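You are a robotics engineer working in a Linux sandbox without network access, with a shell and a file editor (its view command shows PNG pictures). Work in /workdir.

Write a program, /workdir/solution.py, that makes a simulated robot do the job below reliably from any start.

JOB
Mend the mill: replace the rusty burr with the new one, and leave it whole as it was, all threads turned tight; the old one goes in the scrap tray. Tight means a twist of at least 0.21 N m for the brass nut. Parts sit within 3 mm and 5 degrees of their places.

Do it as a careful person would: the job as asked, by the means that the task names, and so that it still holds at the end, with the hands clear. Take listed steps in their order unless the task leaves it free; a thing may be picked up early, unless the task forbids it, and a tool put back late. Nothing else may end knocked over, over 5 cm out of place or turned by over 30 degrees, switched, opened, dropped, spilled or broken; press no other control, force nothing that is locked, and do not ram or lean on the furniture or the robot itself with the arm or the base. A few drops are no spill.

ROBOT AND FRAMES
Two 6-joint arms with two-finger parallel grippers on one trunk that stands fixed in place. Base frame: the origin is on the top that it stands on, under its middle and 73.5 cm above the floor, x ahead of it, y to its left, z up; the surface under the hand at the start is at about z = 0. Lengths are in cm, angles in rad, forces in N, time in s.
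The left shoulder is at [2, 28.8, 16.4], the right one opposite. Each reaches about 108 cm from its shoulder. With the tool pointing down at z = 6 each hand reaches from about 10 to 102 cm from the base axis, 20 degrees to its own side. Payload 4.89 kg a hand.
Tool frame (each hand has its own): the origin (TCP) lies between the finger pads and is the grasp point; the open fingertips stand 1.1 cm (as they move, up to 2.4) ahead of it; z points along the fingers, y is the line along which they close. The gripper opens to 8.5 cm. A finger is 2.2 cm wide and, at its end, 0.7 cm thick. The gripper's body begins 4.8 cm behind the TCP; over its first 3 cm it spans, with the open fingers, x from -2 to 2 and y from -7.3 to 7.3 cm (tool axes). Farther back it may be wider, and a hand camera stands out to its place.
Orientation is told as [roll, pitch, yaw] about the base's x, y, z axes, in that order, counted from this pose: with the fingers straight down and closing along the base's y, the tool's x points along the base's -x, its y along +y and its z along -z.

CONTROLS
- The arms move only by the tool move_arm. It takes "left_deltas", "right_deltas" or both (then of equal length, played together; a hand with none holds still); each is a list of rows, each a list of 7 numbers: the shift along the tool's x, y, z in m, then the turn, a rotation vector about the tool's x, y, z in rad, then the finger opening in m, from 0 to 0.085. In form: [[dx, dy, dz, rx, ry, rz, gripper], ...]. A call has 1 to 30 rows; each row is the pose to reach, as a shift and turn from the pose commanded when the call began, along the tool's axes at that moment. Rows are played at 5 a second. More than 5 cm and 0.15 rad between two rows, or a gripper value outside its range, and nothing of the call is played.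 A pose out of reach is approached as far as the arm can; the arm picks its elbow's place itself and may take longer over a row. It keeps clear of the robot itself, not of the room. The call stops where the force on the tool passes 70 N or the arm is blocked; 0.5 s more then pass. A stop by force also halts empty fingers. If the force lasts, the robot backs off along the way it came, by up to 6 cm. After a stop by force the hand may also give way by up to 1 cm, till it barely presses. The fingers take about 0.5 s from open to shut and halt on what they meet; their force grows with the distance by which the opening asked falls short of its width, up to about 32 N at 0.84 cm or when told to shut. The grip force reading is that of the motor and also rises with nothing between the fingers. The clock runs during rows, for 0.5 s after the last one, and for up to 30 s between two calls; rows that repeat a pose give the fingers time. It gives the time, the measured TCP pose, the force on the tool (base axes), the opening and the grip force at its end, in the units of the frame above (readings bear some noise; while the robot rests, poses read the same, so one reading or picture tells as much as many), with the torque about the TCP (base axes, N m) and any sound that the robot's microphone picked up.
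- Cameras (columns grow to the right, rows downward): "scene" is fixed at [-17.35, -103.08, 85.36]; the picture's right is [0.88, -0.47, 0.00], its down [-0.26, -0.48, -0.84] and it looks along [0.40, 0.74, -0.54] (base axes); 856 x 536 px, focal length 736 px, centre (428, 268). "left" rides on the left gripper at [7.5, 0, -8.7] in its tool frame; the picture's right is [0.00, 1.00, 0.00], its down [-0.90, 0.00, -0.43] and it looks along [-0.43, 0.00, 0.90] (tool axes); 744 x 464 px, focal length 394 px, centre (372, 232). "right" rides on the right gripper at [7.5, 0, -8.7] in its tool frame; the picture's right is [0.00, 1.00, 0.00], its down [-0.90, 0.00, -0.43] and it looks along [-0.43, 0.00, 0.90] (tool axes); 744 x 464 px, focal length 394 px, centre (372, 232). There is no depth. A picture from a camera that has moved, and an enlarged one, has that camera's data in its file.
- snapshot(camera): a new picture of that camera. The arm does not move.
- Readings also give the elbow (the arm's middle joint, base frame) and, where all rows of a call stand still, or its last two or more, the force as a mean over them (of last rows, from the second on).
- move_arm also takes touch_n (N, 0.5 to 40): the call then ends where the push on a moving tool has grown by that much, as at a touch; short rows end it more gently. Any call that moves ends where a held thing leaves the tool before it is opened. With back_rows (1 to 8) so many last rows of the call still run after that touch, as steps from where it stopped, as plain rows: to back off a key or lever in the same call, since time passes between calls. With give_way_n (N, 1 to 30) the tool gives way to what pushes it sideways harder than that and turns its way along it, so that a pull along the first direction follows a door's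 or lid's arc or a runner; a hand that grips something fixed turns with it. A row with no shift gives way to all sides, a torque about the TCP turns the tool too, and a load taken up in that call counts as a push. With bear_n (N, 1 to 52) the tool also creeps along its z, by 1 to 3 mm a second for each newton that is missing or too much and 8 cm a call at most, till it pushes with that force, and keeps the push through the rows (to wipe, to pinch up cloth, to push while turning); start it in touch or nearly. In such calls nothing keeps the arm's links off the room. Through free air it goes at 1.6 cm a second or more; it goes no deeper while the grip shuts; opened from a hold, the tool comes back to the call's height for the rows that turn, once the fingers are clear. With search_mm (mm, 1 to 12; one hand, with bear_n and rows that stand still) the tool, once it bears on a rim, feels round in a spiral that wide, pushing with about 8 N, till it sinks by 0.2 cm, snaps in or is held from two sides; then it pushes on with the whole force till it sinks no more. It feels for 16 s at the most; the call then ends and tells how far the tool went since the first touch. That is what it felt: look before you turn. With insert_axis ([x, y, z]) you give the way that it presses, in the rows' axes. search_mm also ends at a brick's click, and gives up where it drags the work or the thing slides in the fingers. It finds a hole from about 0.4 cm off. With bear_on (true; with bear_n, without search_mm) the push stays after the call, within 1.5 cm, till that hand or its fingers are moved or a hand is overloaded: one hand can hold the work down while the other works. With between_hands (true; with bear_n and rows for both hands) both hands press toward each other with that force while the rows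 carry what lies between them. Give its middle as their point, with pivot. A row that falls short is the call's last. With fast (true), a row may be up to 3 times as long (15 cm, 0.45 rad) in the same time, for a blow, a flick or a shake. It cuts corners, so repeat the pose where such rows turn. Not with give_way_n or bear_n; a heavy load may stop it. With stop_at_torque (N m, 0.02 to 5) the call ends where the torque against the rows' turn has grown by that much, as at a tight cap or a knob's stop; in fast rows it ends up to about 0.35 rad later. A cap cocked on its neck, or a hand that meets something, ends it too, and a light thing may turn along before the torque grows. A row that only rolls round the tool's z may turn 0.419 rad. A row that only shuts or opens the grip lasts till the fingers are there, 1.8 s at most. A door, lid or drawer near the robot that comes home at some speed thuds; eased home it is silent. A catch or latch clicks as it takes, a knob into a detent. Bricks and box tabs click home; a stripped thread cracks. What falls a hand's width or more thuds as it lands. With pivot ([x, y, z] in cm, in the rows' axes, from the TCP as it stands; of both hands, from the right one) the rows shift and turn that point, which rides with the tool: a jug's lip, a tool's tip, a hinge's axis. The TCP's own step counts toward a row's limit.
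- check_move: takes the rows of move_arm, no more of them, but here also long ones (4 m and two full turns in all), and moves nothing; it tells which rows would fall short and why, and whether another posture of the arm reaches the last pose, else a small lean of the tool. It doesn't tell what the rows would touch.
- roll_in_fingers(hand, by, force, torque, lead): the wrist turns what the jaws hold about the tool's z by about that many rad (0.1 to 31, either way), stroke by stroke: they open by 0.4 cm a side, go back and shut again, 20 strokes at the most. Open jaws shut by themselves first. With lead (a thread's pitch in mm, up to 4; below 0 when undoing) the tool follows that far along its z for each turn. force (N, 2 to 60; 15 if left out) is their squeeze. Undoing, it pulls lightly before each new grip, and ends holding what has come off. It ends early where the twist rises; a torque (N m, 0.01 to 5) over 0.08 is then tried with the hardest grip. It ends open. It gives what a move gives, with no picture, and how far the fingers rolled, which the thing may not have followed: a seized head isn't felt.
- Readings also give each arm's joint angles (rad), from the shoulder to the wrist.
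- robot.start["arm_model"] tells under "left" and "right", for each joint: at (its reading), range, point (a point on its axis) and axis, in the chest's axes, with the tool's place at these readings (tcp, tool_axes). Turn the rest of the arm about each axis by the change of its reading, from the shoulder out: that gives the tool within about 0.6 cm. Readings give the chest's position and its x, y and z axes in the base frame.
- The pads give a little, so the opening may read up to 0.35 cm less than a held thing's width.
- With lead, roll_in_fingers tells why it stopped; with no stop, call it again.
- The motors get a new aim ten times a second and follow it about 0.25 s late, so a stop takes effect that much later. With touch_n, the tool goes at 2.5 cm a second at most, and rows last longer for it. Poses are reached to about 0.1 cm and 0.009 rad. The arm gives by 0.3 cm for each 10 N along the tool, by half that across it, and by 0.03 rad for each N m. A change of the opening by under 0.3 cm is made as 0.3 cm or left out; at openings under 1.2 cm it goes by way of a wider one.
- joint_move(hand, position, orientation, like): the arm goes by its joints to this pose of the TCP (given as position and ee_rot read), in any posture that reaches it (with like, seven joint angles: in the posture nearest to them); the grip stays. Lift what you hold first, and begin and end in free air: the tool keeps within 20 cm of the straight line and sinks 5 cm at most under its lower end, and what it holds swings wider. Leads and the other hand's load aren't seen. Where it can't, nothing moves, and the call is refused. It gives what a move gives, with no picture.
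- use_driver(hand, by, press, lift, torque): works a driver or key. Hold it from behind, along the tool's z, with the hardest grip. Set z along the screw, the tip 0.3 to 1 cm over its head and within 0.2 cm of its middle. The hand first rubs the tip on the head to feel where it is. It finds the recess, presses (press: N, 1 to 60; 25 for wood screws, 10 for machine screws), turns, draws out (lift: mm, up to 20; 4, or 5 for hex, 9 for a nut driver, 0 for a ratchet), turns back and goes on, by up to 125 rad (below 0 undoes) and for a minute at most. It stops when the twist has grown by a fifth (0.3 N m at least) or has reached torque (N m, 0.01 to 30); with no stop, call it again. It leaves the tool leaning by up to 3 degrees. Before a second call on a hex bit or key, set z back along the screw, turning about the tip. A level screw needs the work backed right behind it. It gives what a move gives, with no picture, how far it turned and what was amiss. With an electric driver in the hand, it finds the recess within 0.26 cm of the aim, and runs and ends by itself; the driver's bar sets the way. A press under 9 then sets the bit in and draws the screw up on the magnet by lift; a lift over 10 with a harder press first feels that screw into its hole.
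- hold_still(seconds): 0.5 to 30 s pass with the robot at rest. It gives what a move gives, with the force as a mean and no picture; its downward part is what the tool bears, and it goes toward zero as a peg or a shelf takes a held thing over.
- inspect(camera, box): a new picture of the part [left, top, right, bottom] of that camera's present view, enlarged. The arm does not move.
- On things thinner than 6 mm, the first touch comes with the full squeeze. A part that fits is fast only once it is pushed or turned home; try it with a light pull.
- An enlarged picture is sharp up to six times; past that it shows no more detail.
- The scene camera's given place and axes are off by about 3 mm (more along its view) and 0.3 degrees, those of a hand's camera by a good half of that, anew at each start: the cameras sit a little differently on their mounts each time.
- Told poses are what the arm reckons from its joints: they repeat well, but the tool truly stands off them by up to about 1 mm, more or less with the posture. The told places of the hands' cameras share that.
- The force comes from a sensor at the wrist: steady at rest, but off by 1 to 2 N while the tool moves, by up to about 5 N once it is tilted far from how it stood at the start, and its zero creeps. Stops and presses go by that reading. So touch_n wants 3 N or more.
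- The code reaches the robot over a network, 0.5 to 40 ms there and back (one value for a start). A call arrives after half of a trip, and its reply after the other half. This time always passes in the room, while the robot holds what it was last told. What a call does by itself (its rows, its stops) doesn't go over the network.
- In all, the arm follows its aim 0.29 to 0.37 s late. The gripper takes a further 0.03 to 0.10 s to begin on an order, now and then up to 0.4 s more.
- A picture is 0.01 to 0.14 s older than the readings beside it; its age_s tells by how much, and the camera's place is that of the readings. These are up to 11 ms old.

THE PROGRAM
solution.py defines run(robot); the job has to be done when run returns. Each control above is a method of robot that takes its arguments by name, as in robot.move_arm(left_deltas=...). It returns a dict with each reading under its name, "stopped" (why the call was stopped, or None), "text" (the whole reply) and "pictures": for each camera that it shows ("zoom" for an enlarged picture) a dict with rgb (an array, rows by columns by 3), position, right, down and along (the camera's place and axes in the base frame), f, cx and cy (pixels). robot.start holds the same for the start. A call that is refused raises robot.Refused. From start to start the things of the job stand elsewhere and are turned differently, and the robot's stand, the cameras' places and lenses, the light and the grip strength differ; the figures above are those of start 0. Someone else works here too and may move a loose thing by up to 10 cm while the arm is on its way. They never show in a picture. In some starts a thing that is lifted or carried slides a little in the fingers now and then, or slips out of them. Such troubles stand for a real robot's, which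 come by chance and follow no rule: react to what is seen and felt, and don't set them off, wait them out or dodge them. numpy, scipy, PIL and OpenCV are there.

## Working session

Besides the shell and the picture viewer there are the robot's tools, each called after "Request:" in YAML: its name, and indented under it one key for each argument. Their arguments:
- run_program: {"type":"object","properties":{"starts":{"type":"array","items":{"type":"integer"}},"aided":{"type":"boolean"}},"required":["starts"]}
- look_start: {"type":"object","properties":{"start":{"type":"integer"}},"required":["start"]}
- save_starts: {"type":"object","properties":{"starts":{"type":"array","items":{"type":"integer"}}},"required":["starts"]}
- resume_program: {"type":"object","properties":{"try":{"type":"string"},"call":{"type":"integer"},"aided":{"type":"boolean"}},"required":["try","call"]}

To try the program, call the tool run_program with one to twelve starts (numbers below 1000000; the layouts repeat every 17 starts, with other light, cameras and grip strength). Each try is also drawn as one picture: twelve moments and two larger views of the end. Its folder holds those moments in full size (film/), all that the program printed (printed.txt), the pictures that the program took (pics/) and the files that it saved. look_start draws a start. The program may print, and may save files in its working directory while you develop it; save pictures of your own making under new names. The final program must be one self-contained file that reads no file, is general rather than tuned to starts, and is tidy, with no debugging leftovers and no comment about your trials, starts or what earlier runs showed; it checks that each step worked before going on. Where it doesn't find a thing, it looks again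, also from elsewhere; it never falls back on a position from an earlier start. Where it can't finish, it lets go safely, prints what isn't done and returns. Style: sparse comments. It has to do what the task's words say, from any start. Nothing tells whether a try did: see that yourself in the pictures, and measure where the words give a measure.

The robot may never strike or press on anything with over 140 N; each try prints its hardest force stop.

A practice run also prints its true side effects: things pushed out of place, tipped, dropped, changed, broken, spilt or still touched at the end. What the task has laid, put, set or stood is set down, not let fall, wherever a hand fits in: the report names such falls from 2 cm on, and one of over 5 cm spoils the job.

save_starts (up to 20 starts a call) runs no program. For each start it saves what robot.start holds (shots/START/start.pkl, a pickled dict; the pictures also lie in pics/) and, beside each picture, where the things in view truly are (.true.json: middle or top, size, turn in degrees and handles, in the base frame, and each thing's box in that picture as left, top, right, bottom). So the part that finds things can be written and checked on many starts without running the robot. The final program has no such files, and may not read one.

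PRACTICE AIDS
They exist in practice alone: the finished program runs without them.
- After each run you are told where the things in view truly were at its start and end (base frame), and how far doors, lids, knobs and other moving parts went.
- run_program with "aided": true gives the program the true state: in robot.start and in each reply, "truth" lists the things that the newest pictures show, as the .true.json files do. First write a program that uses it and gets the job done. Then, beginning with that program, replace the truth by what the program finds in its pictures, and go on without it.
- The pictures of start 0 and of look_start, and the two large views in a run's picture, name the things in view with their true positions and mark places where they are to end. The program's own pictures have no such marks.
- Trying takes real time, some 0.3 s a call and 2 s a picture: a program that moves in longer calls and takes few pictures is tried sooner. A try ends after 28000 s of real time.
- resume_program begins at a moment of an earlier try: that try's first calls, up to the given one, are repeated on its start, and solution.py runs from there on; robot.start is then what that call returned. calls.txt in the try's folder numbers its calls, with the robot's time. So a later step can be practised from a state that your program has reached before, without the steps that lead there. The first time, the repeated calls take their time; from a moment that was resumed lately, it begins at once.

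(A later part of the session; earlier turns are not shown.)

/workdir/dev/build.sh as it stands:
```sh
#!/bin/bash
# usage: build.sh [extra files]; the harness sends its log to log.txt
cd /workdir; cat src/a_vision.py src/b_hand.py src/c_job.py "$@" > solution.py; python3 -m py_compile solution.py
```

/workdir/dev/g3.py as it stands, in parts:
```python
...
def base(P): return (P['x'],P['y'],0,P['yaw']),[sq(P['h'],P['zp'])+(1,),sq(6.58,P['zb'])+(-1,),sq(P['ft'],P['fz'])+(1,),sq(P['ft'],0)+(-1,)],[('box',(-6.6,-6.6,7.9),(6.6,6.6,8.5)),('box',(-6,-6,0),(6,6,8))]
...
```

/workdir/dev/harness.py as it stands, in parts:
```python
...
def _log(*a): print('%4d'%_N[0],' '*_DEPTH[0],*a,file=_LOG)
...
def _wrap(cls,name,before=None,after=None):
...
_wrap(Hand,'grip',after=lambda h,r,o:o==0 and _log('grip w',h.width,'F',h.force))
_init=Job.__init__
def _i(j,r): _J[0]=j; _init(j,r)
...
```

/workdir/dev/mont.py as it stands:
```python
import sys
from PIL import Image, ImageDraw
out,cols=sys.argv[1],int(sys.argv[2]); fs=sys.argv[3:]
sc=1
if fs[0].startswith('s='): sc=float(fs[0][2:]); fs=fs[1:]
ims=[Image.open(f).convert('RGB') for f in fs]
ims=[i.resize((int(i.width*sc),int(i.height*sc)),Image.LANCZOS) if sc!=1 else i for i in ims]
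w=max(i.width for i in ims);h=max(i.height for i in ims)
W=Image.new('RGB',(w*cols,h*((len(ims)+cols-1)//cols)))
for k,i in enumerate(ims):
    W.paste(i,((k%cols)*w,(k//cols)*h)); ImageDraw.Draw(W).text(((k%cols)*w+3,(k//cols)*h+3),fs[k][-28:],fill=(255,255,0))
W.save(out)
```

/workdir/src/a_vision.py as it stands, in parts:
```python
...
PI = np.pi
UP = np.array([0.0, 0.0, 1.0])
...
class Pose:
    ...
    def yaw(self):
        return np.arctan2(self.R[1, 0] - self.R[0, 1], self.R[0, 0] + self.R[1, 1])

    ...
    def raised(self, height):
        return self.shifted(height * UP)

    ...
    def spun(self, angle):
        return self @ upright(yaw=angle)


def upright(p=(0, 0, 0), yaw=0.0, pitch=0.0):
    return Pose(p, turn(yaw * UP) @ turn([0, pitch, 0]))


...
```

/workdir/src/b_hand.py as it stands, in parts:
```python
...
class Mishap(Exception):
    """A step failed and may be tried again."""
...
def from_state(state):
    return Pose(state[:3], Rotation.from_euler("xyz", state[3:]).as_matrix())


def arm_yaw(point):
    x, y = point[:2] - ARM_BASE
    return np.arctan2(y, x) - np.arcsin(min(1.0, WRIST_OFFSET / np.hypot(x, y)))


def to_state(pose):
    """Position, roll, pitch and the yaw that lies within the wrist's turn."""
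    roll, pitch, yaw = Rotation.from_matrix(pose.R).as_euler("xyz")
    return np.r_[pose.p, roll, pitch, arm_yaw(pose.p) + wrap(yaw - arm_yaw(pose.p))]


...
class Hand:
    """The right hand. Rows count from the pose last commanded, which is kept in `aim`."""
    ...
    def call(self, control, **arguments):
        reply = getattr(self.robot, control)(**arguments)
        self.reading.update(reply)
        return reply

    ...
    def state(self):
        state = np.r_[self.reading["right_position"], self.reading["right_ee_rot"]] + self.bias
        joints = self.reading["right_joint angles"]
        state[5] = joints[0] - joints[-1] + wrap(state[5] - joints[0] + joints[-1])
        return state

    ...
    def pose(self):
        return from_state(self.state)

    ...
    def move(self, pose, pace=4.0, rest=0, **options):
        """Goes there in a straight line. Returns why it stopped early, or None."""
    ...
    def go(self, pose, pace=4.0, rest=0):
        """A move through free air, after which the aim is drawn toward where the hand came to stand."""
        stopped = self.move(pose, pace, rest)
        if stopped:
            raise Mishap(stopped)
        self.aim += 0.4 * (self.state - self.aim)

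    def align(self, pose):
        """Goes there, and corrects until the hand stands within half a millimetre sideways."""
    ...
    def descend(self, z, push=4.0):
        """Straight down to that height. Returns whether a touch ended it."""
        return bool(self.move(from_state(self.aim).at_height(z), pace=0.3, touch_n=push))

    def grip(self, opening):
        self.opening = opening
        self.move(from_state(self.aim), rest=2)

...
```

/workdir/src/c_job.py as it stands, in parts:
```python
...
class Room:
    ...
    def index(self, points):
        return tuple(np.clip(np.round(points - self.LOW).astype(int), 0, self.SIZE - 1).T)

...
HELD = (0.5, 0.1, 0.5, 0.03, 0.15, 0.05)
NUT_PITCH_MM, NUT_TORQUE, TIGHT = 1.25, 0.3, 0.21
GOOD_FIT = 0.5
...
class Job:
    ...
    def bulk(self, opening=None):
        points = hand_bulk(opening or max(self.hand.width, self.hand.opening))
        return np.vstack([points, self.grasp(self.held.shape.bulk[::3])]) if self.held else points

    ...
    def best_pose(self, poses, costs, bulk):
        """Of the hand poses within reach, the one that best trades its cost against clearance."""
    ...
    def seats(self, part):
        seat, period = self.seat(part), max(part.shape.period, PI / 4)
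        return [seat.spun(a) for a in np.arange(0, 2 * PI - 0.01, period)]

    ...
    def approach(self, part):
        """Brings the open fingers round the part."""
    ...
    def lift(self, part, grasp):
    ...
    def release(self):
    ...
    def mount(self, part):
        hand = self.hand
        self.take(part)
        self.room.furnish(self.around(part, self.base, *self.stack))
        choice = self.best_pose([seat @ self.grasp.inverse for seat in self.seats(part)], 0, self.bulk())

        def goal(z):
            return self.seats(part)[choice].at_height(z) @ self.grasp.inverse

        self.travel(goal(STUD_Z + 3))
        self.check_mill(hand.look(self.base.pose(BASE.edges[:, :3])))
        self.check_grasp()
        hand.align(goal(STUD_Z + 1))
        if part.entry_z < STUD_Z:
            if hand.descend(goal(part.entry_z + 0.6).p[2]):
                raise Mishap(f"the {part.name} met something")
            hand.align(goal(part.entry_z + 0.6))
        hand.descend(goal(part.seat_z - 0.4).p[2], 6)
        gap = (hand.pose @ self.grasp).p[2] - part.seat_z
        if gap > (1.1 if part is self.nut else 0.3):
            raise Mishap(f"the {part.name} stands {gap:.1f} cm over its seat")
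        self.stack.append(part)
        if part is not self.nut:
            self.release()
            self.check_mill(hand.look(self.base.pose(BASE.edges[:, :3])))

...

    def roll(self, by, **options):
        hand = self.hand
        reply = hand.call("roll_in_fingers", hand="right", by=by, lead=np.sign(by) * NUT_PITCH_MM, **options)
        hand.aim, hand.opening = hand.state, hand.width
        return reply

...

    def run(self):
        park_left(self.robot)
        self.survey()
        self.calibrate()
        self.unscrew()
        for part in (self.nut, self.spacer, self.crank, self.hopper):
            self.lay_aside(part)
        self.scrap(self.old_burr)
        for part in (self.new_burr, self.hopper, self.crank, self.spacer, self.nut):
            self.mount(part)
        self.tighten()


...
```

```bash
cd /workdir; cat > dev/x_common.py <<'E'

def _xstart(robot):
    robot.start.setdefault('pictures',{})
    r=robot.snapshot(camera='right'); robot.start['pictures']=r['pictures']
    return Hand(robot)
def st(h,tag,*names):
    r=h.reading; s='%s t%.1f p%s rot%s F%s T%s w%.2f g%.0f'%(tag,r['time'],r['right_position'],r['right_ee_rot'],r['right_contact_force'],r['right_torque'],h.width,r['right_grasp_force'])
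    if r.get('stopped'): s+=' STOP '+r['stopped'][:70]
    s+=' '.join(l for l in r['text'].split('\n') if any(w in l for w in ('sound','heard','microphone','rolled')))
    if names:
        T={t['name']:t for t in h.call('snapshot',camera='right').get('truth',[])}
        s+=' || '+' '.join('%s %s y%s t%s z%s'%(n,T[n]['centre'][:2],T[n]['yaw'],T[n]['tilt'],T[n]['foot_top_z'][0]) for n in names if n in T)
    print(s.replace(', ',' '))
def spin(h,by,**kw):
    n=int(np.ceil(abs(by)/0.4)); rows=[[0,0,0,0,0,by*(k+1)/n,h.opening/100] for k in range(n)]
    r=h.call('move_arm',right_deltas=rows,**kw)
    if r['stopped']: h.aim[5]=h.state[5]
    else: h.aim[5]-=by
E
cat > dev/x.py <<'E'
def run(robot):
    h=_xstart(robot); st(h,'start','brass nut','mill base')
    h.grip(0); st(h,'grip','brass nut')
    for k in range(3):
        h.move(from_state(h.aim).raised(0.1)); st(h,'pull','brass nut')
    for k in range(5):
        spin(h,-0.25,stop_at_torque=0.3); st(h,'spin','brass nut','mill base')
    h.move(from_state(h.aim).raised(0.3)); st(h,'pull','brass nut')
E
cat src/a_vision.py src/b_hand.py dev/x_common.py dev/x.py > solution.py
```

```text
(no output)
```

Request:
resume_program:
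  try: "016_start0"
  call: 37
  aided: true

```text
start 0: the program ran to its end; ended at 263 s after 24 calls; force stops 0; side effects: mill nut is still touched; picture: runs/017_start0/film.png
truly, at the start (base frame, cm): mill base middle [26.7, 7.1, 10.3], turned -138.0 degrees; new burr middle [41.5, -14.7, 4.9], turned 68.0 degrees; mill hopper middle [26.7, 7.1, 12.2], turned -138.0 degrees; mill crank middle [23.1, 3.9, 18.9], turned -138.0 degrees; spacer middle [26.7, 7.1, 18.8], turned -138.0 degrees; brass nut middle [26.7, 7.1, 20.1], turned -138.0 degrees; rusty burr middle [26.7, 7.1, 13.4], turned -138.0 degrees; mill scrap top [35.6, -28.1, 0.4], turned -105.0 degrees; leaflet middle [61.5, 6.7, 13.3], turned -94.0 degrees
truly, at the end (base frame, cm): mill base middle [26.7, 7.0, 10.3], turned -138.0 degrees; new burr middle [41.5, -14.7, 4.9], turned 68.0 degrees; mill hopper middle [26.7, 7.0, 12.2], turned -138.0 degrees; mill crank middle [23.1, 3.8, 18.7], turned -138.0 degrees; spacer middle [26.7, 7.0, 18.9], turned -138.0 degrees; brass nut middle [26.6, 7.2, 21.5], turned 58.0 degrees; rusty burr middle [26.7, 7.0, 13.4], turned -138.0 degrees; mill scrap top [35.6, -28.1, 0.4], turned -105.0 degrees; leaflet middle [61.5, 6.7, 13.3], turned -94.0 degrees; scrap tray middle [35.6, -28.1, 1.4], turned -105.0 degrees
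start t242.6 p[26.66 7.07 22.52] rot[0.017 -0.012 -2.754] F[0.0 -0.3 0.1] T[0.08 -0.02 0.0] w4.52 g0fingers rolled: -12.566 || brass nut [26.7 7.0] y22.0 t0 z20.0 mill base [26.7 7.0] y-138.0 t0 z0.0
grip t244.2 p[26.7 7.03 22.54] rot[0.021 -0.012 -2.754] F[1.2 -5.6 0.7] T[0.08 -0.02 0.02] w3.04 g31 || brass nut [26.7 7.0] y22.0 t0 z20.0
pull t245.1 p[26.7 7.03 22.54] rot[0.021 -0.012 -2.754] F[1.6 -5.1 0.0] T[0.1 0.0 0.03] w3.04 g31 || brass nut [26.7 7.0] y22.0 t0 z20.0
pull t245.9 p[26.66 7.06 22.61] rot[0.023 -0.012 -2.756] F[0.6 -4.0 -0.1] T[0.02 -0.07 0.0] w3.04 g31 || brass nut [26.7 7.0] y22.0 t0 z20.1
pull t246.8 p[26.65 7.06 22.75] rot[0.019 -0.012 -2.755] F[-0.3 -0.3 -0.8] T[0.06 -0.03 -0.01] w3.04 g32 || brass nut [26.7 7.0] y22.0 t0 z20.2
spin t247.7 p[26.64 7.06 22.84] rot[0.019 -0.012 -2.506] F[-0.3 -0.2 -0.8] T[0.05 -0.04 0.01] w3.04 g32 || brass nut [26.7 7.0] y36.0 t0 z20.3 mill base [26.7 7.0] y-138.0 t0 z0.0
spin t248.6 p[26.62 7.09 22.8] rot[0.019 -0.019 -2.295] F[1.4 -3.9 0.1] T[-0.07 -0.08 0.01] w3.04 g32 || brass nut [26.7 7.1] y48.0 t0 z20.3 mill base [26.7 7.0] y-138.0 t0 z0.0
spin t249.5 p[26.6 7.09 22.79] rot[0.025 -0.018 -2.293] F[5.2 -3.8 -0.5] T[-0.01 -0.15 0.01] w3.04 g31 || brass nut [26.7 7.1] y48.0 t0 z20.2 mill base [26.7 7.0] y-138.0 t0 z0.0
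spin t250.4 p[26.61 7.1 22.79] rot[0.026 -0.021 -2.293] F[4.0 -6.8 0.6] T[-0.08 -0.13 0.0] w3.04 g32 || brass nut [26.7 7.1] y48.0 t1 z20.2 mill base [26.7 7.0] y-138.0 t0 z0.0
spin t251.3 p[26.6 7.11 22.76] rot[0.037 -0.023 -2.285] F[6.1 -8.1 0.7] T[-0.11 -0.14 0.02] w3.04 g32 || brass nut [26.7 7.1] y49.0 t1 z20.2 mill base [26.7 7.0] y-138.0 t0 z0.0
pull t263.1 p[26.5 7.22 23.19] rot[0.017 -0.016 -2.135] F[-1.1 0.7 2.8] T[0.02 -0.01 -0.01] w3.04 g31 || brass nut [26.6 7.2] y58.0 t0 z20.7
```

```bash
cd /workdir; cat > dev/x.py <<'E'
def run(robot):
    h=_xstart(robot); h.mount_error[:]=[.261,-.178,.01,-.0012,.0028,-.0002]
    M=np.array([26.56,7.04,0]); a=arm_yaw(M)
    h.align(upright(M+22.5*UP,a+2.7)); h.grip(0); st(h,'grip')
    h.go(upright(M+24.5*UP,a+2.7),pace=.3); st(h,'up','brass nut')
    h.align(upright(M+24*UP,a+2.7)); h.descend(22,4); st(h,'down','brass nut')
    for k in range(10):
        z=h.aim[2]
        for j in range(2):
            spin(h,2.7,stop_at_torque=0.12); st(h,'spin')
            if h.reading['stopped']: break
        if h.reading['stopped']: break
        h.grip(4.3); st(h,'open','brass nut','mill crank')
        spin(h,-5.4); h.align(upright(M+(z-0.107)*UP,a+2.7)); h.grip(0); st(h,'grip')
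    st(h,'end','brass nut','mill crank','mill base')
    for k in range(8):
        spin(h,0.05); st(h,'small')
    st(h,'end','brass nut','mill crank','mill base')
E
cat src/a_vision.py src/b_hand.py dev/x_common.py dev/x.py > solution.py
```

```text
(no output)
```

Request:
resume_program:
  try: "016_start0"
  call: 37
  aided: true

```text
start 0: the program ran to its end; ended at 351 s after 69 calls; force stops 0; side effects: mill nut is still touched; picture: runs/018_start0/film.png
truly, at the start (base frame, cm): mill base middle [26.7, 7.1, 10.3], turned -138.0 degrees; new burr middle [41.5, -14.7, 4.9], turned 68.0 degrees; mill hopper middle [26.7, 7.1, 12.2], turned -138.0 degrees; mill crank middle [23.1, 3.9, 18.9], turned -138.0 degrees; spacer middle [26.7, 7.1, 18.8], turned -138.0 degrees; brass nut middle [26.7, 7.1, 20.1], turned -138.0 degrees; rusty burr middle [26.7, 7.1, 13.4], turned -138.0 degrees; mill scrap top [35.6, -28.1, 0.4], turned -105.0 degrees; leaflet middle [61.5, 6.7, 13.3], turned -94.0 degrees
truly, at the end (base frame, cm): mill base middle [26.7, 7.0, 10.3], turned -138.0 degrees; new burr middle [41.5, -14.7, 4.9], turned 68.0 degrees; mill hopper middle [26.7, 7.0, 12.2], turned -138.0 degrees; mill crank middle [23.1, 3.9, 18.9], turned -139.0 degrees; spacer middle [26.8, 7.0, 18.8], turned -139.0 degrees; brass nut middle [26.7, 7.0, 20.1], turned 1.0 degrees; rusty burr middle [26.7, 7.0, 13.4], turned -138.0 degrees; mill scrap top [35.6, -28.1, 0.4], turned -105.0 degrees; leaflet middle [61.5, 6.7, 13.3], turned -94.0 degrees; scrap tray middle [35.6, -28.1, 1.4], turned -105.0 degrees
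[-0.5 -1.1 0.8] T[0.0 -0.07 0.01] w3.04 g32
spin t319.4 p[26.7 7.01 21.9] rot[-0.002 0.001 0.918] F[0.1 0.2 -2.8] T[0.07 -0.06 -0.02] w3.04 g32
spin t321.8 p[26.71 6.99 21.82] rot[-0.002 -0.003 -1.782] F[0.5 0.4 -2.6] T[-0.18 0.1 0.07] w3.04 g32
open t324.1 p[26.7 6.97 21.93] rot[0.002 0.005 -1.784] F[-0.6 -0.1 -0.1] T[0.04 -0.1 0.02] w4.37 g0 || brass nut [26.7 7.0] y-31.0 t0 z19.4 mill crank [23.1 3.8] y-138.0 t4 z16.2
grip t330.1 p[26.69 6.99 21.83] rot[0.002 0.0 -2.662] F[0.3 -1.1 0.2] T[0.04 -0.05 0.0] w3.17 g32
spin t332.9 p[26.71 7.0 21.77] rot[-0.002 0.002 0.918] F[-0.1 0.4 -2.6] T[0.02 -0.07 -0.01] w3.17 g32
spin t335.0 p[26.69 7.0 21.73] rot[-0.002 -0.003 -1.784] F[2.7 -2.5 -2.8] T[0.11 -0.08 0.11] w3.17 g32
open t337.7 p[26.69 7.0 21.61] rot[-0.002 -0.003 -1.785] F[-0.4 0.0 -0.1] T[0.02 -0.05 0.0] w4.37 g0 || brass nut [26.7 7.0] y19.0 t0 z19.3 mill crank [23.1 3.9] y-139.0 t1 z16.7
grip t343.7 p[26.7 6.99 21.73] rot[0.002 0.0 -2.665] F[0.4 -1.3 0.4] T[0.02 -0.08 -0.02] w3.12 g32
spin t344.6 p[26.68 6.98 21.68] rot[0.002 0.0 -2.745] F[-0.1 -0.8 0.0] T[0.09 -0.05 -0.07] w2.99 g32 STOP stopped in row 2 (right hand): the torque grew by the amount asked; th
end t344.6 p[26.68 6.98 21.68] rot[0.002 0.0 -2.745] F[-0.1 -0.8 0.0] T[0.09 -0.05 -0.07] w2.99 g32 STOP stopped in row 2 (right hand): the torque grew by the amount asked; th || brass nut [26.7 7.0] y22.0 t0 z19.3 mill crank [23.1 3.9] y-139.0 t1 z16.7 mill base [26.7 7.0] y-138.0 t0 z0.0
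small t345.5 p[26.68 6.98 21.68] rot[0.002 0.0 -2.791] F[-0.2 -0.8 -0.2] T[0.07 -0.02 0.09] w2.99 g32
small t346.3 p[26.68 6.98 21.67] rot[0.002 0.0 -2.843] F[-0.1 -0.2 0.0] T[0.01 -0.04 0.12] w2.99 g31
small t347.1 p[26.68 6.98 21.67] rot[0.002 0.0 -2.892] F[0.3 -0.7 0.3] T[0.08 0.02 0.13] w2.99 g32
small t348.0 p[26.68 6.98 21.67] rot[0.002 0.0 -2.936] F[-0.5 -0.3 0.3] T[0.01 -0.1 0.18] w2.99 g32
small t348.8 p[26.68 6.99 21.67] rot[0.004 0.0 -2.984] F[-0.5 -0.6 0.4] T[0.06 -0.06 0.22] w2.99 g31
small t349.7 p[26.68 6.99 21.67] rot[0.004 0.0 -3.033] F[-0.1 -0.3 0.3] T[-0.04 -0.13 0.36] w2.99 g32
small t350.5 p[26.68 6.99 21.67] rot[0.003 0.0 -3.082] F[-0.2 -0.5 0.3] T[-0.05 -0.2 0.37] w2.99 g32
small t351.3 p[26.68 6.99 21.67] rot[0.003 -0.001 -3.131] F[-0.1 -0.6 0.1] T[0.06 -0.09 0.47] w2.99 g32
end t351.3 p[26.68 6.99 21.67] rot[0.003 -0.001 -3.131] F[-0.1 -0.6 0.1] T[0.06 -0.09 0.47] w2.99 g32 || brass nut [26.7 7.0] y1.0 t0 z19.3 mill crank [23.1 3.9] y-139.0 t1 z16.7 mill base [26.7 7.0] y-138.0 t0 z0.0
```

```bash
cd /workdir; cut -c1-210 runs/018_start0/printed.txt | head -32
```

```text
grip t245.1 p[26.69 6.98 22.5] rot[0.005 0.0 -2.662] F[2.4 -1.7 -0.2] T[-0.07 -0.16 -0.02] w3.07 g31
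up t247.2 p[26.63 7.04 24.51] rot[0.002 -0.002 -2.66] F[-0.3 0.1 -0.9] T[-0.01 -0.05 0.0] w3.07 g31 || brass nut [26.7 7.0] y24.0 t0 z22.0
down t250.3 p[26.71 7.0 22.48] rot[0.002 -0.002 -2.662] F[0.1 -0.1 0.9] T[0.02 -0.07 -0.02] w3.07 g30 STOP stopped in row 7 (right hand): the force on the tool changed by as muc || brass nut [26.7 7.0] y24.0 t0
spin t252.4 p[26.71 6.98 22.43] rot[0.0 0.001 0.918] F[0.3 0.3 -2.5] T[0.05 -0.04 0.06] w3.04 g31
spin t254.4 p[26.71 7.01 22.34] rot[-0.002 -0.004 -1.778] F[0.2 -0.3 -2.8] T[0.08 -0.02 0.03] w3.04 g31
open t255.8 p[26.7 7.01 22.47] rot[-0.002 -0.004 -1.778] F[-0.2 -0.2 0.3] T[0.04 -0.03 0.01] w4.37 g0 || brass nut [26.7 7.0] y75.0 t0 z19.9 mill crank [23.1 3.8] y-138.0 t5 z16.1
grip t261.8 p[26.68 6.98 22.4] rot[0.0 -0.004 -2.662] F[0.6 -1.2 0.4] T[-0.03 -0.04 0.01] w3.17 g32
spin t263.8 p[26.69 6.99 22.35] rot[0.0 0.002 0.918] F[0.0 0.0 0.1] T[0.01 -0.06 0.03] w3.17 g32
spin t266.7 p[26.69 6.98 22.28] rot[-0.002 -0.003 -1.782] F[0.3 0.4 -2.6] T[0.01 -0.04 0.01] w3.17 g32
open t269.0 p[26.69 6.97 22.37] rot[-0.002 -0.003 -1.782] F[-0.3 -0.2 -0.2] T[0.03 -0.05 -0.01] w4.37 g0 || brass nut [26.7 7.0] y126.0 t0 z19.8 mill crank [23.1 3.8] y-138.0 t5 z16.1
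grip t275.0 p[26.68 6.97 22.27] rot[0.002 0.005 -2.663] F[-0.2 -0.1 0.3] T[0.02 -0.02 0.02] w3.12 g31
spin t277.9 p[26.7 7.0 22.21] rot[-0.003 0.002 0.923] F[0.4 0.0 0.1] T[0.09 -0.01 -0.01] w3.12 g31
spin t280.7 p[26.7 6.98 22.14] rot[0.0 0.0 -1.777] F[0.4 0.2 -3.4] T[0.0 0.11 -0.01] w3.12 g31
open t283.0 p[26.68 6.99 22.34] rot[0.0 0.0 -1.784] F[-0.1 -0.3 -0.3] T[0.06 -0.03 0.01] w4.32 g0 || brass nut [26.7 7.0] y177.0 t0 z19.7 mill crank [23.1 3.8] y-138.0 t5 z16.1
grip t290.1 p[26.71 7.0 22.16] rot[-0.002 -0.002 -2.662] F[-0.4 -0.2 0.2] T[-0.01 -0.09 0.02] w3.07 g32
spin t293.0 p[26.7 7.0 22.1] rot[0.002 -0.002 0.921] F[-0.4 0.5 -2.5] T[-0.08 -0.17 0.0] w3.07 g32
spin t295.0 p[26.7 6.99 22.05] rot[-0.002 0.001 -1.782] F[-0.2 0.0 -3.2] T[0.0 0.01 0.04] w3.07 g31
open t297.3 p[26.66 7.01 22.21] rot[0.0 0.0 -1.782] F[-0.8 -0.2 0.0] T[0.04 -0.11 0.0] w4.29 g0 || brass nut [26.7 7.0] y-133.0 t0 z19.6 mill crank [23.1 3.8] y-138.0 t5 z16.1
grip t303.3 p[26.68 6.99 22.06] rot[0.0 -0.005 -2.663] F[-0.2 -0.1 0.7] T[0.06 -0.05 0.02] w3.17 g32
spin t306.2 p[26.71 7.01 22.01] rot[-0.002 -0.002 0.918] F[-0.1 -0.4 -0.1] T[0.05 -0.05 -0.02] w3.17 g32
spin t308.2 p[26.67 6.98 21.96] rot[-0.002 -0.003 -1.782] F[0.4 -0.2 -3.3] T[0.03 -0.1 0.0] w3.17 g32
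open t310.5 p[26.7 6.97 22.06] rot[-0.002 -0.003 -1.782] F[-0.2 0.1 0.3] T[-0.02 -0.04 0.01] w4.37 g0 || brass nut [26.7 7.0] y-82.0 t0 z19.5 mill crank [23.1 3.8] y-138.0 t5 z16.1
grip t316.5 p[26.68 6.98 21.95] rot[-0.002 0.002 -2.665] F[-0.5 -1.1 0.8] T[0.0 -0.07 0.01] w3.04 g32
spin t319.4 p[26.7 7.01 21.9] rot[-0.002 0.001 0.918] F[0.1 0.2 -2.8] T[0.07 -0.06 -0.02] w3.04 g32
spin t321.8 p[26.71 6.99 21.82] rot[-0.002 -0.003 -1.782] F[0.5 0.4 -2.6] T[-0.18 0.1 0.07] w3.04 g32
open t324.1 p[26.7 6.97 21.93] rot[0.002 0.005 -1.784] F[-0.6 -0.1 -0.1] T[0.04 -0.1 0.02] w4.37 g0 || brass nut [26.7 7.0] y-31.0 t0 z19.4 mill crank [23.1 3.8] y-138.0 t4 z16.2
grip t330.1 p[26.69 6.99 21.83] rot[0.002 0.0 -2.662] F[0.3 -1.1 0.2] T[0.04 -0.05 0.0] w3.17 g32
spin t332.9 p[26.71 7.0 21.77] rot[-0.002 0.002 0.918] F[-0.1 0.4 -2.6] T[0.02 -0.07 -0.01] w3.17 g32
spin t335.0 p[26.69 7.0 21.73] rot[-0.002 -0.003 -1.784] F[2.7 -2.5 -2.8] T[0.11 -0.08 0.11] w3.17 g32
open t337.7 p[26.69 7.0 21.61] rot[-0.002 -0.003 -1.785] F[-0.4 0.0 -0.1] T[0.02 -0.05 0.0] w4.37 g0 || brass nut [26.7 7.0] y19.0 t0 z19.3 mill crank [23.1 3.9] y-139.0 t1 z16.7
grip t343.7 p[26.7 6.99 21.73] rot[0.002 0.0 -2.665] F[0.4 -1.3 0.4] T[0.02 -0.08 -0.02] w3.12 g32
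spin t344.6 p[26.68 6.98 21.68] rot[0.002 0.0 -2.745] F[-0.1 -0.8 0.0] T[0.09 -0.05 -0.07] w2.99 g32 STOP stopped in row 2 (right hand): the torque grew by the amount asked; th
```

```bash
cd /workdir; python3 - <<'E'
s=open('src/b_hand.py').read()
s=s.replace('''    def grip(self, opening):''','''    def spin(self, yaw, pace=0.4, **options):
        """Rolls about the tool's own axis to that yaw. Returns whether it was stopped."""
        by = yaw - self.aim[5]
        angles = np.linspace(0, by, int(np.ceil(abs(by) / pace)) + 1)[1:]
        rows = [[0, 0, 0, 0, 0, -angle, self.opening / 100] for angle in angles.tolist()]
        stopped = self.call("move_arm", right_deltas=rows, **options)["stopped"]
        self.aim = to_state(from_state(self.aim).spun(self.state[5] - self.aim[5] if stopped else by))
        return bool(stopped)

    def twist(self):
        """The torque about the vertical, as a mean of several readings."""
        return np.mean([self.call("hold_still", seconds=0.5)["right_torque"][2] for _ in range(4)])

    def grip(self, opening):''')
open('src/b_hand.py','w').write(s)
s=open('src/c_job.py').read()
a=s.index('    def roll(self'); b=s.index('    def run(self)')
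s=s[:a]+'''    def regrip_nut(self, z, yaw):
        hand = self.hand
        hand.grip(self.nut.opening)
        hand.spin(yaw)
        hand.align(upright(self.base.pose.p * (1, 1, 0) + z * UP, yaw))
        hand.grip(0)
        if abs(hand.width - self.nut.width) > 0.4:
            raise Mishap("the fingers missed the nut")

    def unscrew(self):
        hand, middle = self.hand, arm_yaw(self.base.pose.p)
        grip = self.approach(self.nut)
        for stroke in range(11):
            self.regrip_nut(self.nut.seat_z + grip.p[2] + stroke * STROKE_LEAD, middle - STROKE / 2)
            hand.move(from_state(hand.aim).raised(0.2))
            hand.spin(middle + STROKE / 2, stop_at_torque=0.3 if stroke else 1.0)
            if not hand.move(from_state(hand.aim).raised(0.8), pace=0.15, touch_n=4):
                return self.lift(self.nut, grip.inverse)
        raise Mishap("the nut does not come off")

    def tighten(self):
        hand, middle = self.hand, arm_yaw(self.base.pose.p)
        top, last = hand.state[2], middle - STROKE / 2
        for stroke in range(1, 12):
            while hand.aim[5] > last + 0.01:
                stopped = hand.spin(max(last, hand.aim[5] - STROKE / 2), pace=0.1, stop_at_torque=0.12)
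                twist = hand.twist() if stopped or hand.reading["right_torque"][2] > 0.1 else 0.0
                while 0.08 < twist < NUT_TORQUE and hand.aim[5] > last - 0.2:
                    hand.spin(hand.aim[5] - np.clip(0.8 * (NUT_TORQUE - twist), 0.04, 0.12))
                    twist = hand.twist()
                if twist >= NUT_TORQUE:
                    return self.release()
            self.regrip_nut(top - stroke * STROKE_LEAD, middle + STROKE / 2)
        raise Mishap("the nut does not come tight")

'''+s[b:]
s=s.replace('NUT_PITCH_MM, NUT_TORQUE, TIGHT = 1.25, 0.3, 0.21','NUT_PITCH, NUT_TORQUE = 0.125, 0.33\nSTROKE = 5.4\nSTROKE_LEAD = NUT_PITCH * STROKE / (2 * PI)')
s=s.replace('''        choice = self.best_pose([seat @ self.grasp.inverse for seat in self.seats(part)], 0, self.bulk())
''','''        poses = [seat @ self.grasp.inverse for seat in self.seats(part)]
        choice = self.best_pose(poses, -np.array([to_state(pose)[5] for pose in poses]) * (part is self.nut), self.bulk())
''')
a=s.index('    def run(self)'); b=s.index('def run(robot)')
s=s[:a]+'''    def plan(self):
        return [(park_left, self.robot), (self.survey,), (self.calibrate,), (self.unscrew,),
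                *[(self.lay_aside, part) for part in (self.nut, self.spacer, self.crank, self.hopper)],
                (self.scrap, self.old_burr),
                *[(self.mount, part) for part in (self.new_burr, self.hopper, self.crank, self.spacer, self.nut)],
                (self.tighten,)]

    def run(self):
        for step, *arguments in self.plan():
            step(*arguments)


'''+s[b:]
open('src/c_job.py','w').write(s)
s=open('dev/harness.py').read()
s=s.replace("_init=Job.__init__","""_wrap(Hand,'twist',after=lambda h,r:_log('twist %.3f yaw %.3f'%(r,h.state[5]),h.reading['right_position']))
_init=Job.__init__""")
open('dev/harness.py','w').write(s)
E
dev/build.sh dev/harness.py
```

```text
(no output)
```

Request:
run_program:
  starts: [0,3,5]
  aided: true

```text
start 0: the program ran to its end; ended at 235 s after 152 calls; force stops 0; side effects: none; picture: runs/019_start0/film.png
truly, at the start (base frame, cm): mill base middle [26.7, 7.1, 10.3], turned -138.0 degrees; new burr middle [41.5, -14.7, 4.9], turned 68.0 degrees; mill hopper middle [26.7, 7.1, 12.2], turned -138.0 degrees; mill crank middle [23.1, 3.9, 18.9], turned -138.0 degrees; spacer middle [26.7, 7.1, 18.8], turned -138.0 degrees; brass nut middle [26.7, 7.1, 20.1], turned -138.0 degrees; rusty burr middle [26.7, 7.1, 13.4], turned -138.0 degrees; mill scrap top [35.6, -28.1, 0.4], turned -105.0 degrees; leaflet middle [61.5, 6.7, 13.3], turned -94.0 degrees
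truly, at the end (base frame, cm): mill base middle [26.7, 7.1, 10.3], turned -138.0 degrees; new burr middle [41.5, -14.7, 4.9], turned 68.0 degrees; mill hopper middle [26.7, 7.1, 12.2], turned -138.0 degrees; mill crank middle [29.6, 30.5, 2.1], turned 135.0 degrees; spacer middle [38.1, 24.0, 0.5], turned 180.0 degrees; brass nut middle [26.2, -10.0, 0.9], turned 56.0 degrees; rusty burr middle [26.7, 7.1, 13.4], turned -138.0 degrees; mill scrap top [35.6, -28.1, 0.4], turned -105.0 degrees; leaflet middle [61.5, 6.7, 13.3], turned -94.0 degrees

start 3: the program ran to its end; ended at 159 s after 92 calls; force stops 0; side effects: mill nut is still touched; picture: runs/019_start3/film.png
truly, at the start (base frame, cm): mill base middle [38.5, 16.4, 10.3], turned -66.0 degrees; new burr middle [23.2, -0.8, 4.9], turned -173.0 degrees; mill hopper middle [38.5, 16.4, 12.2], turned -66.0 degrees; mill crank middle [40.5, 12.0, 18.9], turned -66.0 degrees; spacer middle [38.5, 16.4, 18.8], turned -66.0 degrees; brass nut middle [38.5, 16.4, 20.1], turned -66.0 degrees; rusty burr middle [38.5, 16.4, 13.4], turned -66.0 degrees; mill scrap top [42.6, -13.2, 0.4], turned -89.0 degrees; scrap tray middle [42.6, -13.2, 1.4], turned -89.0 degrees
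truly, at the end (base frame, cm): mill base middle [38.5, 16.4, 10.3], turned -66.0 degrees; mill hopper middle [38.5, 16.4, 12.2], turned -66.0 degrees; mill crank middle [40.5, 11.9, 18.7], turned -66.0 degrees; spacer middle [38.5, 16.3, 18.9], turned -66.0 degrees; brass nut middle [38.5, 16.4, 24.4], turned -113.0 degrees; rusty burr middle [38.5, 16.4, 13.4], turned -66.0 degrees; mill scrap top [42.6, -13.2, 0.4], turned -89.0 degrees; leaflet middle [65.8, 8.1, 13.3], turned -92.0 degrees; scrap tray middle [42.6, -13.2, 1.4], turned -89.0 degrees

start 5: the program ran to its end; ended at 232 s after 153 calls; force stops 0; side effects: none; picture: runs/019_start5/film.png
truly, at the start (base frame, cm): mill base middle [24.8, 7.6, 10.3], turned -143.0 degrees; new burr middle [46.9, 7.2, 4.9], turned 46.0 degrees; mill hopper middle [24.8, 7.6, 12.2], turned -143.0 degrees; mill crank middle [21.0, 4.7, 18.9], turned -143.0 degrees; spacer middle [24.8, 7.6, 18.8], turned -143.0 degrees; brass nut middle [24.8, 7.6, 20.1], turned -143.0 degrees; rusty burr middle [24.8, 7.6, 13.4], turned -143.0 degrees; mill scrap top [36.1, -24.2, 0.4], turned -77.0 degrees; leaflet middle [64.1, 4.8, 13.3], turned -94.0 degrees; scrap tray middle [36.1, -24.2, 1.4], turned -77.0 degrees
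truly, at the end (base frame, cm): mill base middle [24.7, 7.6, 10.3], turned -143.0 degrees; new burr middle [46.9, 7.2, 4.9], turned 46.0 degrees; mill hopper middle [24.8, 7.6, 12.2], turned -143.0 degrees; mill crank middle [29.5, 30.6, 2.1], turned 135.0 degrees; spacer middle [38.0, 22.1, 0.5], turned -179.0 degrees; brass nut middle [34.1, -4.0, 0.9], turned 102.0 degrees; rusty burr middle [24.8, 7.6, 13.4], turned -143.0 degrees; mill scrap top [36.1, -24.2, 0.4], turned -77.0 degrees; leaflet middle [64.1, 4.8, 13.3], turned -94.0 degrees
```

```bash
cd /workdir; cat > dev/log.sh <<'E'
#!/bin/bash
# log.sh RUN [grep -v pattern]
grep -v -e '^  File' -e '^    ' -e '~~^' /workdir/runs/$1/log.txt | grep -v -e "${2:-zzzz}" > /dev/null
grep -E '^ *[0-9]+ ' /workdir/runs/$1/log.txt | grep -v -E "${2:-zzzz}" | sed -e 's/stopped in row [0-9]* (right hand): //; s/, / /g; s/np.float64//g; s/the force on the tool changed by as much as was.*F/TOUCH F/; s/  */ /g' | cut -c1-${3:-170}
E
chmod +x dev/log.sh; dev/log.sh 019_start0; echo; dev/log.sh 019_start3 'align|grip w|stop:'; echo;  dev/log.sh 019_start5 'align|grip w|stop:'
```

```text
 1 == survey t=0
 10 == calibrate t=11
 27 mount [0.256 -0.181 0.016] [-1.5 2.7 -0.4] [('mill' (0.89)) ('hopper' (0.91)) ('crank' (0.66)) ('brass nut' (0.89))] [26.54 7.07 0.00] yaw 42.0 crank -137.0 TRUE [26.
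 27 == unscrew t=39
 32 mill q0.77 [26.56 7.04 0.00] y41.8 t0.0 TRUE [26.7 7.1] y-138.0 t0 z0.0 #0
 33 align miss mm [-0.3 0.1 -0.5] mrad [6 -0 2]
 37 align miss mm [0.0 0.2 0.2] mrad [1 -0 4]
 38 grip w 3.04 F [ 0.5 -0.1 0.6]
 41 stop: TOUCH; the [26.68 7.06 21.95] F [-0.6 -0.5 -0.8] w 3.04
 44 align miss mm [0.1 -0.3 0.1] mrad [3 -3 4]
 45 grip w 3.17 F [ 0. -0.3 0.3]
 48 stop: TOUCH; the [26.64 7.04 22.04] F [-0.9 -0.3 -0.9] w 3.17
 51 align miss mm [-0.1 -0.1 0.1] mrad [6 -2 -3]
 52 grip w 3.12 F [-0.5 -0.4 0.4]
 55 stop: TOUCH; the [26.71 7.05 22.16] F [0.3 0.4 -0.2] w 3.04
 62 align miss mm [0.0 -0.3 -0.0] mrad [3 -0 2]
 63 grip w 3.17 F [0. 0.1 0.3]
 66 stop: TOUCH; the [26.65 7.03 22.23] F [-0.2 -0.2 -0.4] w 3.17
 69 align miss mm [0.0 -0.2 0.5] mrad [-2 -0 -3]
 70 grip w 3.12 F [-0.1 -0.5 2.7]
 73 stop: TOUCH; the [26.67 7.05 22.44] F [-0.4 -0.3 -0.3] w 3.12
 76 align miss mm [0.0 0.2 -0.3] mrad [-0 2 -0]
 77 grip w 3.12 F [-0.1 -0.4 0.2]
 80 stop: TOUCH; the [26.66 7.05 22.45] F [-0.5 -0.5 -0.7] w 3.12
 83 align miss mm [0.0 -0.0 -0.3] mrad [-0 -0 4]
 84 grip w 3.17 F [-0.2 -0.1 0.1]
 87 stop: TOUCH; the [26.68 7.06 22.54] F [-0.5 -0.6 -0.7] w 3.17
 90 align miss mm [0.2 -0.0 -0.3] mrad [1 2 -2]
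 91 grip w 2.99 F [0.3 0.1 0.3]
 96 brass nut q0.78 [26.53 7.04 23.64] y-154.7 t0.3 grasp [0.02 -0.00 -2.59] rpy[-0.0 -0.2 -2.1] TRUE [26.7 7.0] y171.0 t0 z23.7 #1
 96 == lay_aside brass nut t=160
 101 brass nut q0.72 [25.94 -9.99 1.97] y89.9 t0.3 grasp [0.04 -0.00 -2.62] rpy[-0.0 -0.1 -2.2] TRUE [26.1 -10.1] y56.0 t0 z2.0 #2
 103 stop: TOUCH; the [26.11 -10.04 2.58] F [-0.5 0.0 1.0] w 2.99
 107 brass nut q0.73 [26.02 -10.03 -0.00] y89.8 t0.0 TRUE [26.2 -10.0] y56.0 t0 z0.0 #3
 107 == lay_aside spacer t=175
 112 mill q0.79 [26.59 7.07 0.00] y41.5 t0.0 TRUE [26.7 7.1] y-138.0 t0 z0.0 #4
 113 align miss mm [-0.3 -0.1 -0.8] mrad [3 3 1]
 115 grip w 2.91 F [-0.1 -0.2 0.5]
 117 spacer q0.90 [26.59 7.12 23.81] y-137.3 t3.8 grasp [0.03 -0.04 -2.42] rpy[0.9 3.8 90.1] TRUE [26.7 7.1] y-138.0 t5 z23.7 #5
 122 spacer q0.90 [38.12 23.96 1.98] y-180.0 t0.5 grasp [0.03 -0.04 -2.42] rpy[0.9 4.2 90.1] TRUE [38.3 24.0] y180.0 t1 z2.0 #6
 124 stop: TOUCH; the [38.23 23.93 2.39] F [-0.3 -0.3 0.8] w 2.89
 128 spacer q0.83 [37.98 23.98 -0.00] y179.0 t0.0 TRUE [38.1 24.0] y180.0 t0 z0.0 #7
 128 == lay_aside crank t=203
 133 mill q0.75 [26.57 7.09 0.00] y41.4 t0.0 TRUE [26.7 7.1] y-138.0 t0 z0.0 #8
 135 align miss mm [0.2 0.1 -0.2] mrad [7 2 -8]
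 137 grip w 3.41 F [-0.3 -0.4 0.5]
 139 crank q0.79 [26.64 7.12 23.70] y-138.2 t2.7 grasp [0.05 -0.05 -2.58] rpy[0.4 2.9 179.8] TRUE [23.1 3.8] y-138.0 t5 z22.8 #9
 144 crank q0.60 [32.53 27.44 1.79] y135.4 t10.4 grasp [0.86 -0.03 -2.78] rpy[0.2 13.5 -179.9] TRUE [29.9 30.2] y135.0 t12 z-0.1 #10
 146 stop: TOUCH; the [31.95 28.12 2.65] F [-0.5 -0.7 0.0] w 3.41
 150 crank q0.79 [32.79 27.20 -0.00] y135.4 t0.0 TRUE [29.6 30.5] y135.0 t0 z0.0 #11
 150 == lay_aside hopper t=235
 152 !! lay_aside Mishap no pose within reach
 152 CRASH cent call last):
 152 end; real 221 s cpu 16 s

 1 == survey t=0
 10 == calibrate t=10
 27 mount [0.265 -0.083 0.128] [-1.4 1.2 0.1] [('mill' (0.84)) ('hopper' (0.92)) ('crank' (0.73)) ('brass nut' (0.89))] [38.56 16.36 -0.00] yaw 113.8 crank -66.3 TRUE [38
 27 == unscrew t=40
 32 mill q0.71 [38.54 16.32 0.00] y113.9 t0.0 TRUE [38.5 16.4] y-66.0 t0 z0.0 #0
 92 !! check_grasp Mishap the brass nut cannot be made out in the fingers
 92 brass nut q0.41 [37.49 15.86 22.69] y-110.9 t14.6 grasp [1.21 0.03 -3.48] rpy[-10.2 -10.4 46.1] TRUE [38.5 16.4] y-113.0 t0 z23.6 #1
 92 CRASH Traceback (most recent call last):
 92 end; real 164 s cpu 13 s

 1 == survey t=0
 10 == calibrate t=11
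 27 mount [-0.037 -0.012 -0.043] [-0.2 2.8 0.0] [('mill' (0.9)) ('hopper' (0.92)) ('crank' (0.91)) ('brass nut' (0.92))] [24.77 7.52 0.00] yaw 37.0 crank -143.1 TRUE [24.
 27 == unscrew t=39
 32 mill q0.80 [24.76 7.54 0.00] y37.0 t0.0 TRUE [24.8 7.6] y-143.0 t0 z0.0 #0
 93 brass nut q0.73 [24.72 7.46 23.66] y-155.2 t0.3 grasp [0.03 0.00 -2.62] rpy[-0.3 -0.1 -4.2] TRUE [24.7 7.5] y171.0 t0 z23.7 #1
 93 == lay_aside brass nut t=157
 98 brass nut q0.71 [33.95 -3.92 1.93] y134.7 t0.3 grasp [0.06 -0.00 -2.66] rpy[-0.5 -0.2 -4.4] TRUE [34.0 -3.9] y101.0 t0 z2.0 #2
 104 brass nut q0.73 [34.06 -4.02 -0.00] y135.3 t0.0 TRUE [34.1 -4.0] y102.0 t0 z0.0 #3
 104 == lay_aside spacer t=171
 109 mill q0.75 [24.80 7.49 0.00] y36.6 t0.0 TRUE [24.7 7.6] y-143.0 t0 z0.0 #4
 115 spacer q0.89 [24.71 7.63 23.72] y-143.5 t4.1 grasp [0.12 -0.03 -2.50] rpy[1.1 3.8 90.1] TRUE [24.7 7.6] y-142.0 t5 z23.6 #5
 120 spacer q0.89 [37.99 21.96 2.00] y-179.8 t0.4 grasp [0.12 -0.04 -2.50] rpy[1.0 4.3 90.2] TRUE [38.0 22.0] y-179.0 t1 z2.0 #6
 126 spacer q0.88 [37.99 22.00 -0.00] y-176.8 t0.0 TRUE [38.0 22.1] y-179.0 t0 z0.0 #7
 126 == lay_aside crank t=199
 131 mill q0.80 [24.75 7.53 0.00] y37.1 t0.0 TRUE [24.7 7.6] y-143.0 t0 z0.0 #8
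 139 crank q0.83 [24.85 7.59 23.66] y-142.8 t1.5 grasp [0.06 -0.00 -2.60] rpy[0.1 1.3 -179.9] TRUE [20.9 4.6] y-143.0 t5 z22.7 #9
 144 crank q0.59 [32.71 27.35 1.82] y134.7 t11.2 grasp [1.00 -0.02 -2.89] rpy[0.0 12.9 179.8] TRUE [30.0 30.1] y135.0 t12 z-0.1 #10
 150 crank q0.73 [32.90 27.18 -0.00] y135.1 t0.0 TRUE [29.5 30.6] y135.0 t0 z0.0 #11
 150 == lay_aside hopper t=232
 153 !! lay_aside Mishap no pose within reach
 153 CRASH cent call last):
 153 end; real 221 s cpu 16 s
```

```bash
cd /workdir; python3 dev/mont.py pics/a.png 1 runs/019_start0/fits0.jpg; python3 - <<'E'
from PIL import Image
a=Image.open('/workdir/runs/019_start0/fits0.jpg'); b=Image.open('/workdir/runs/019_start3/fits0.jpg')
W=Image.new('RGB',(a.width,a.height+b.height)); W.paste(a,(0,0)); W.paste(b,(0,a.height)); W.save('/workdir/pics/a.png')
E
```

```text
(no output)
```

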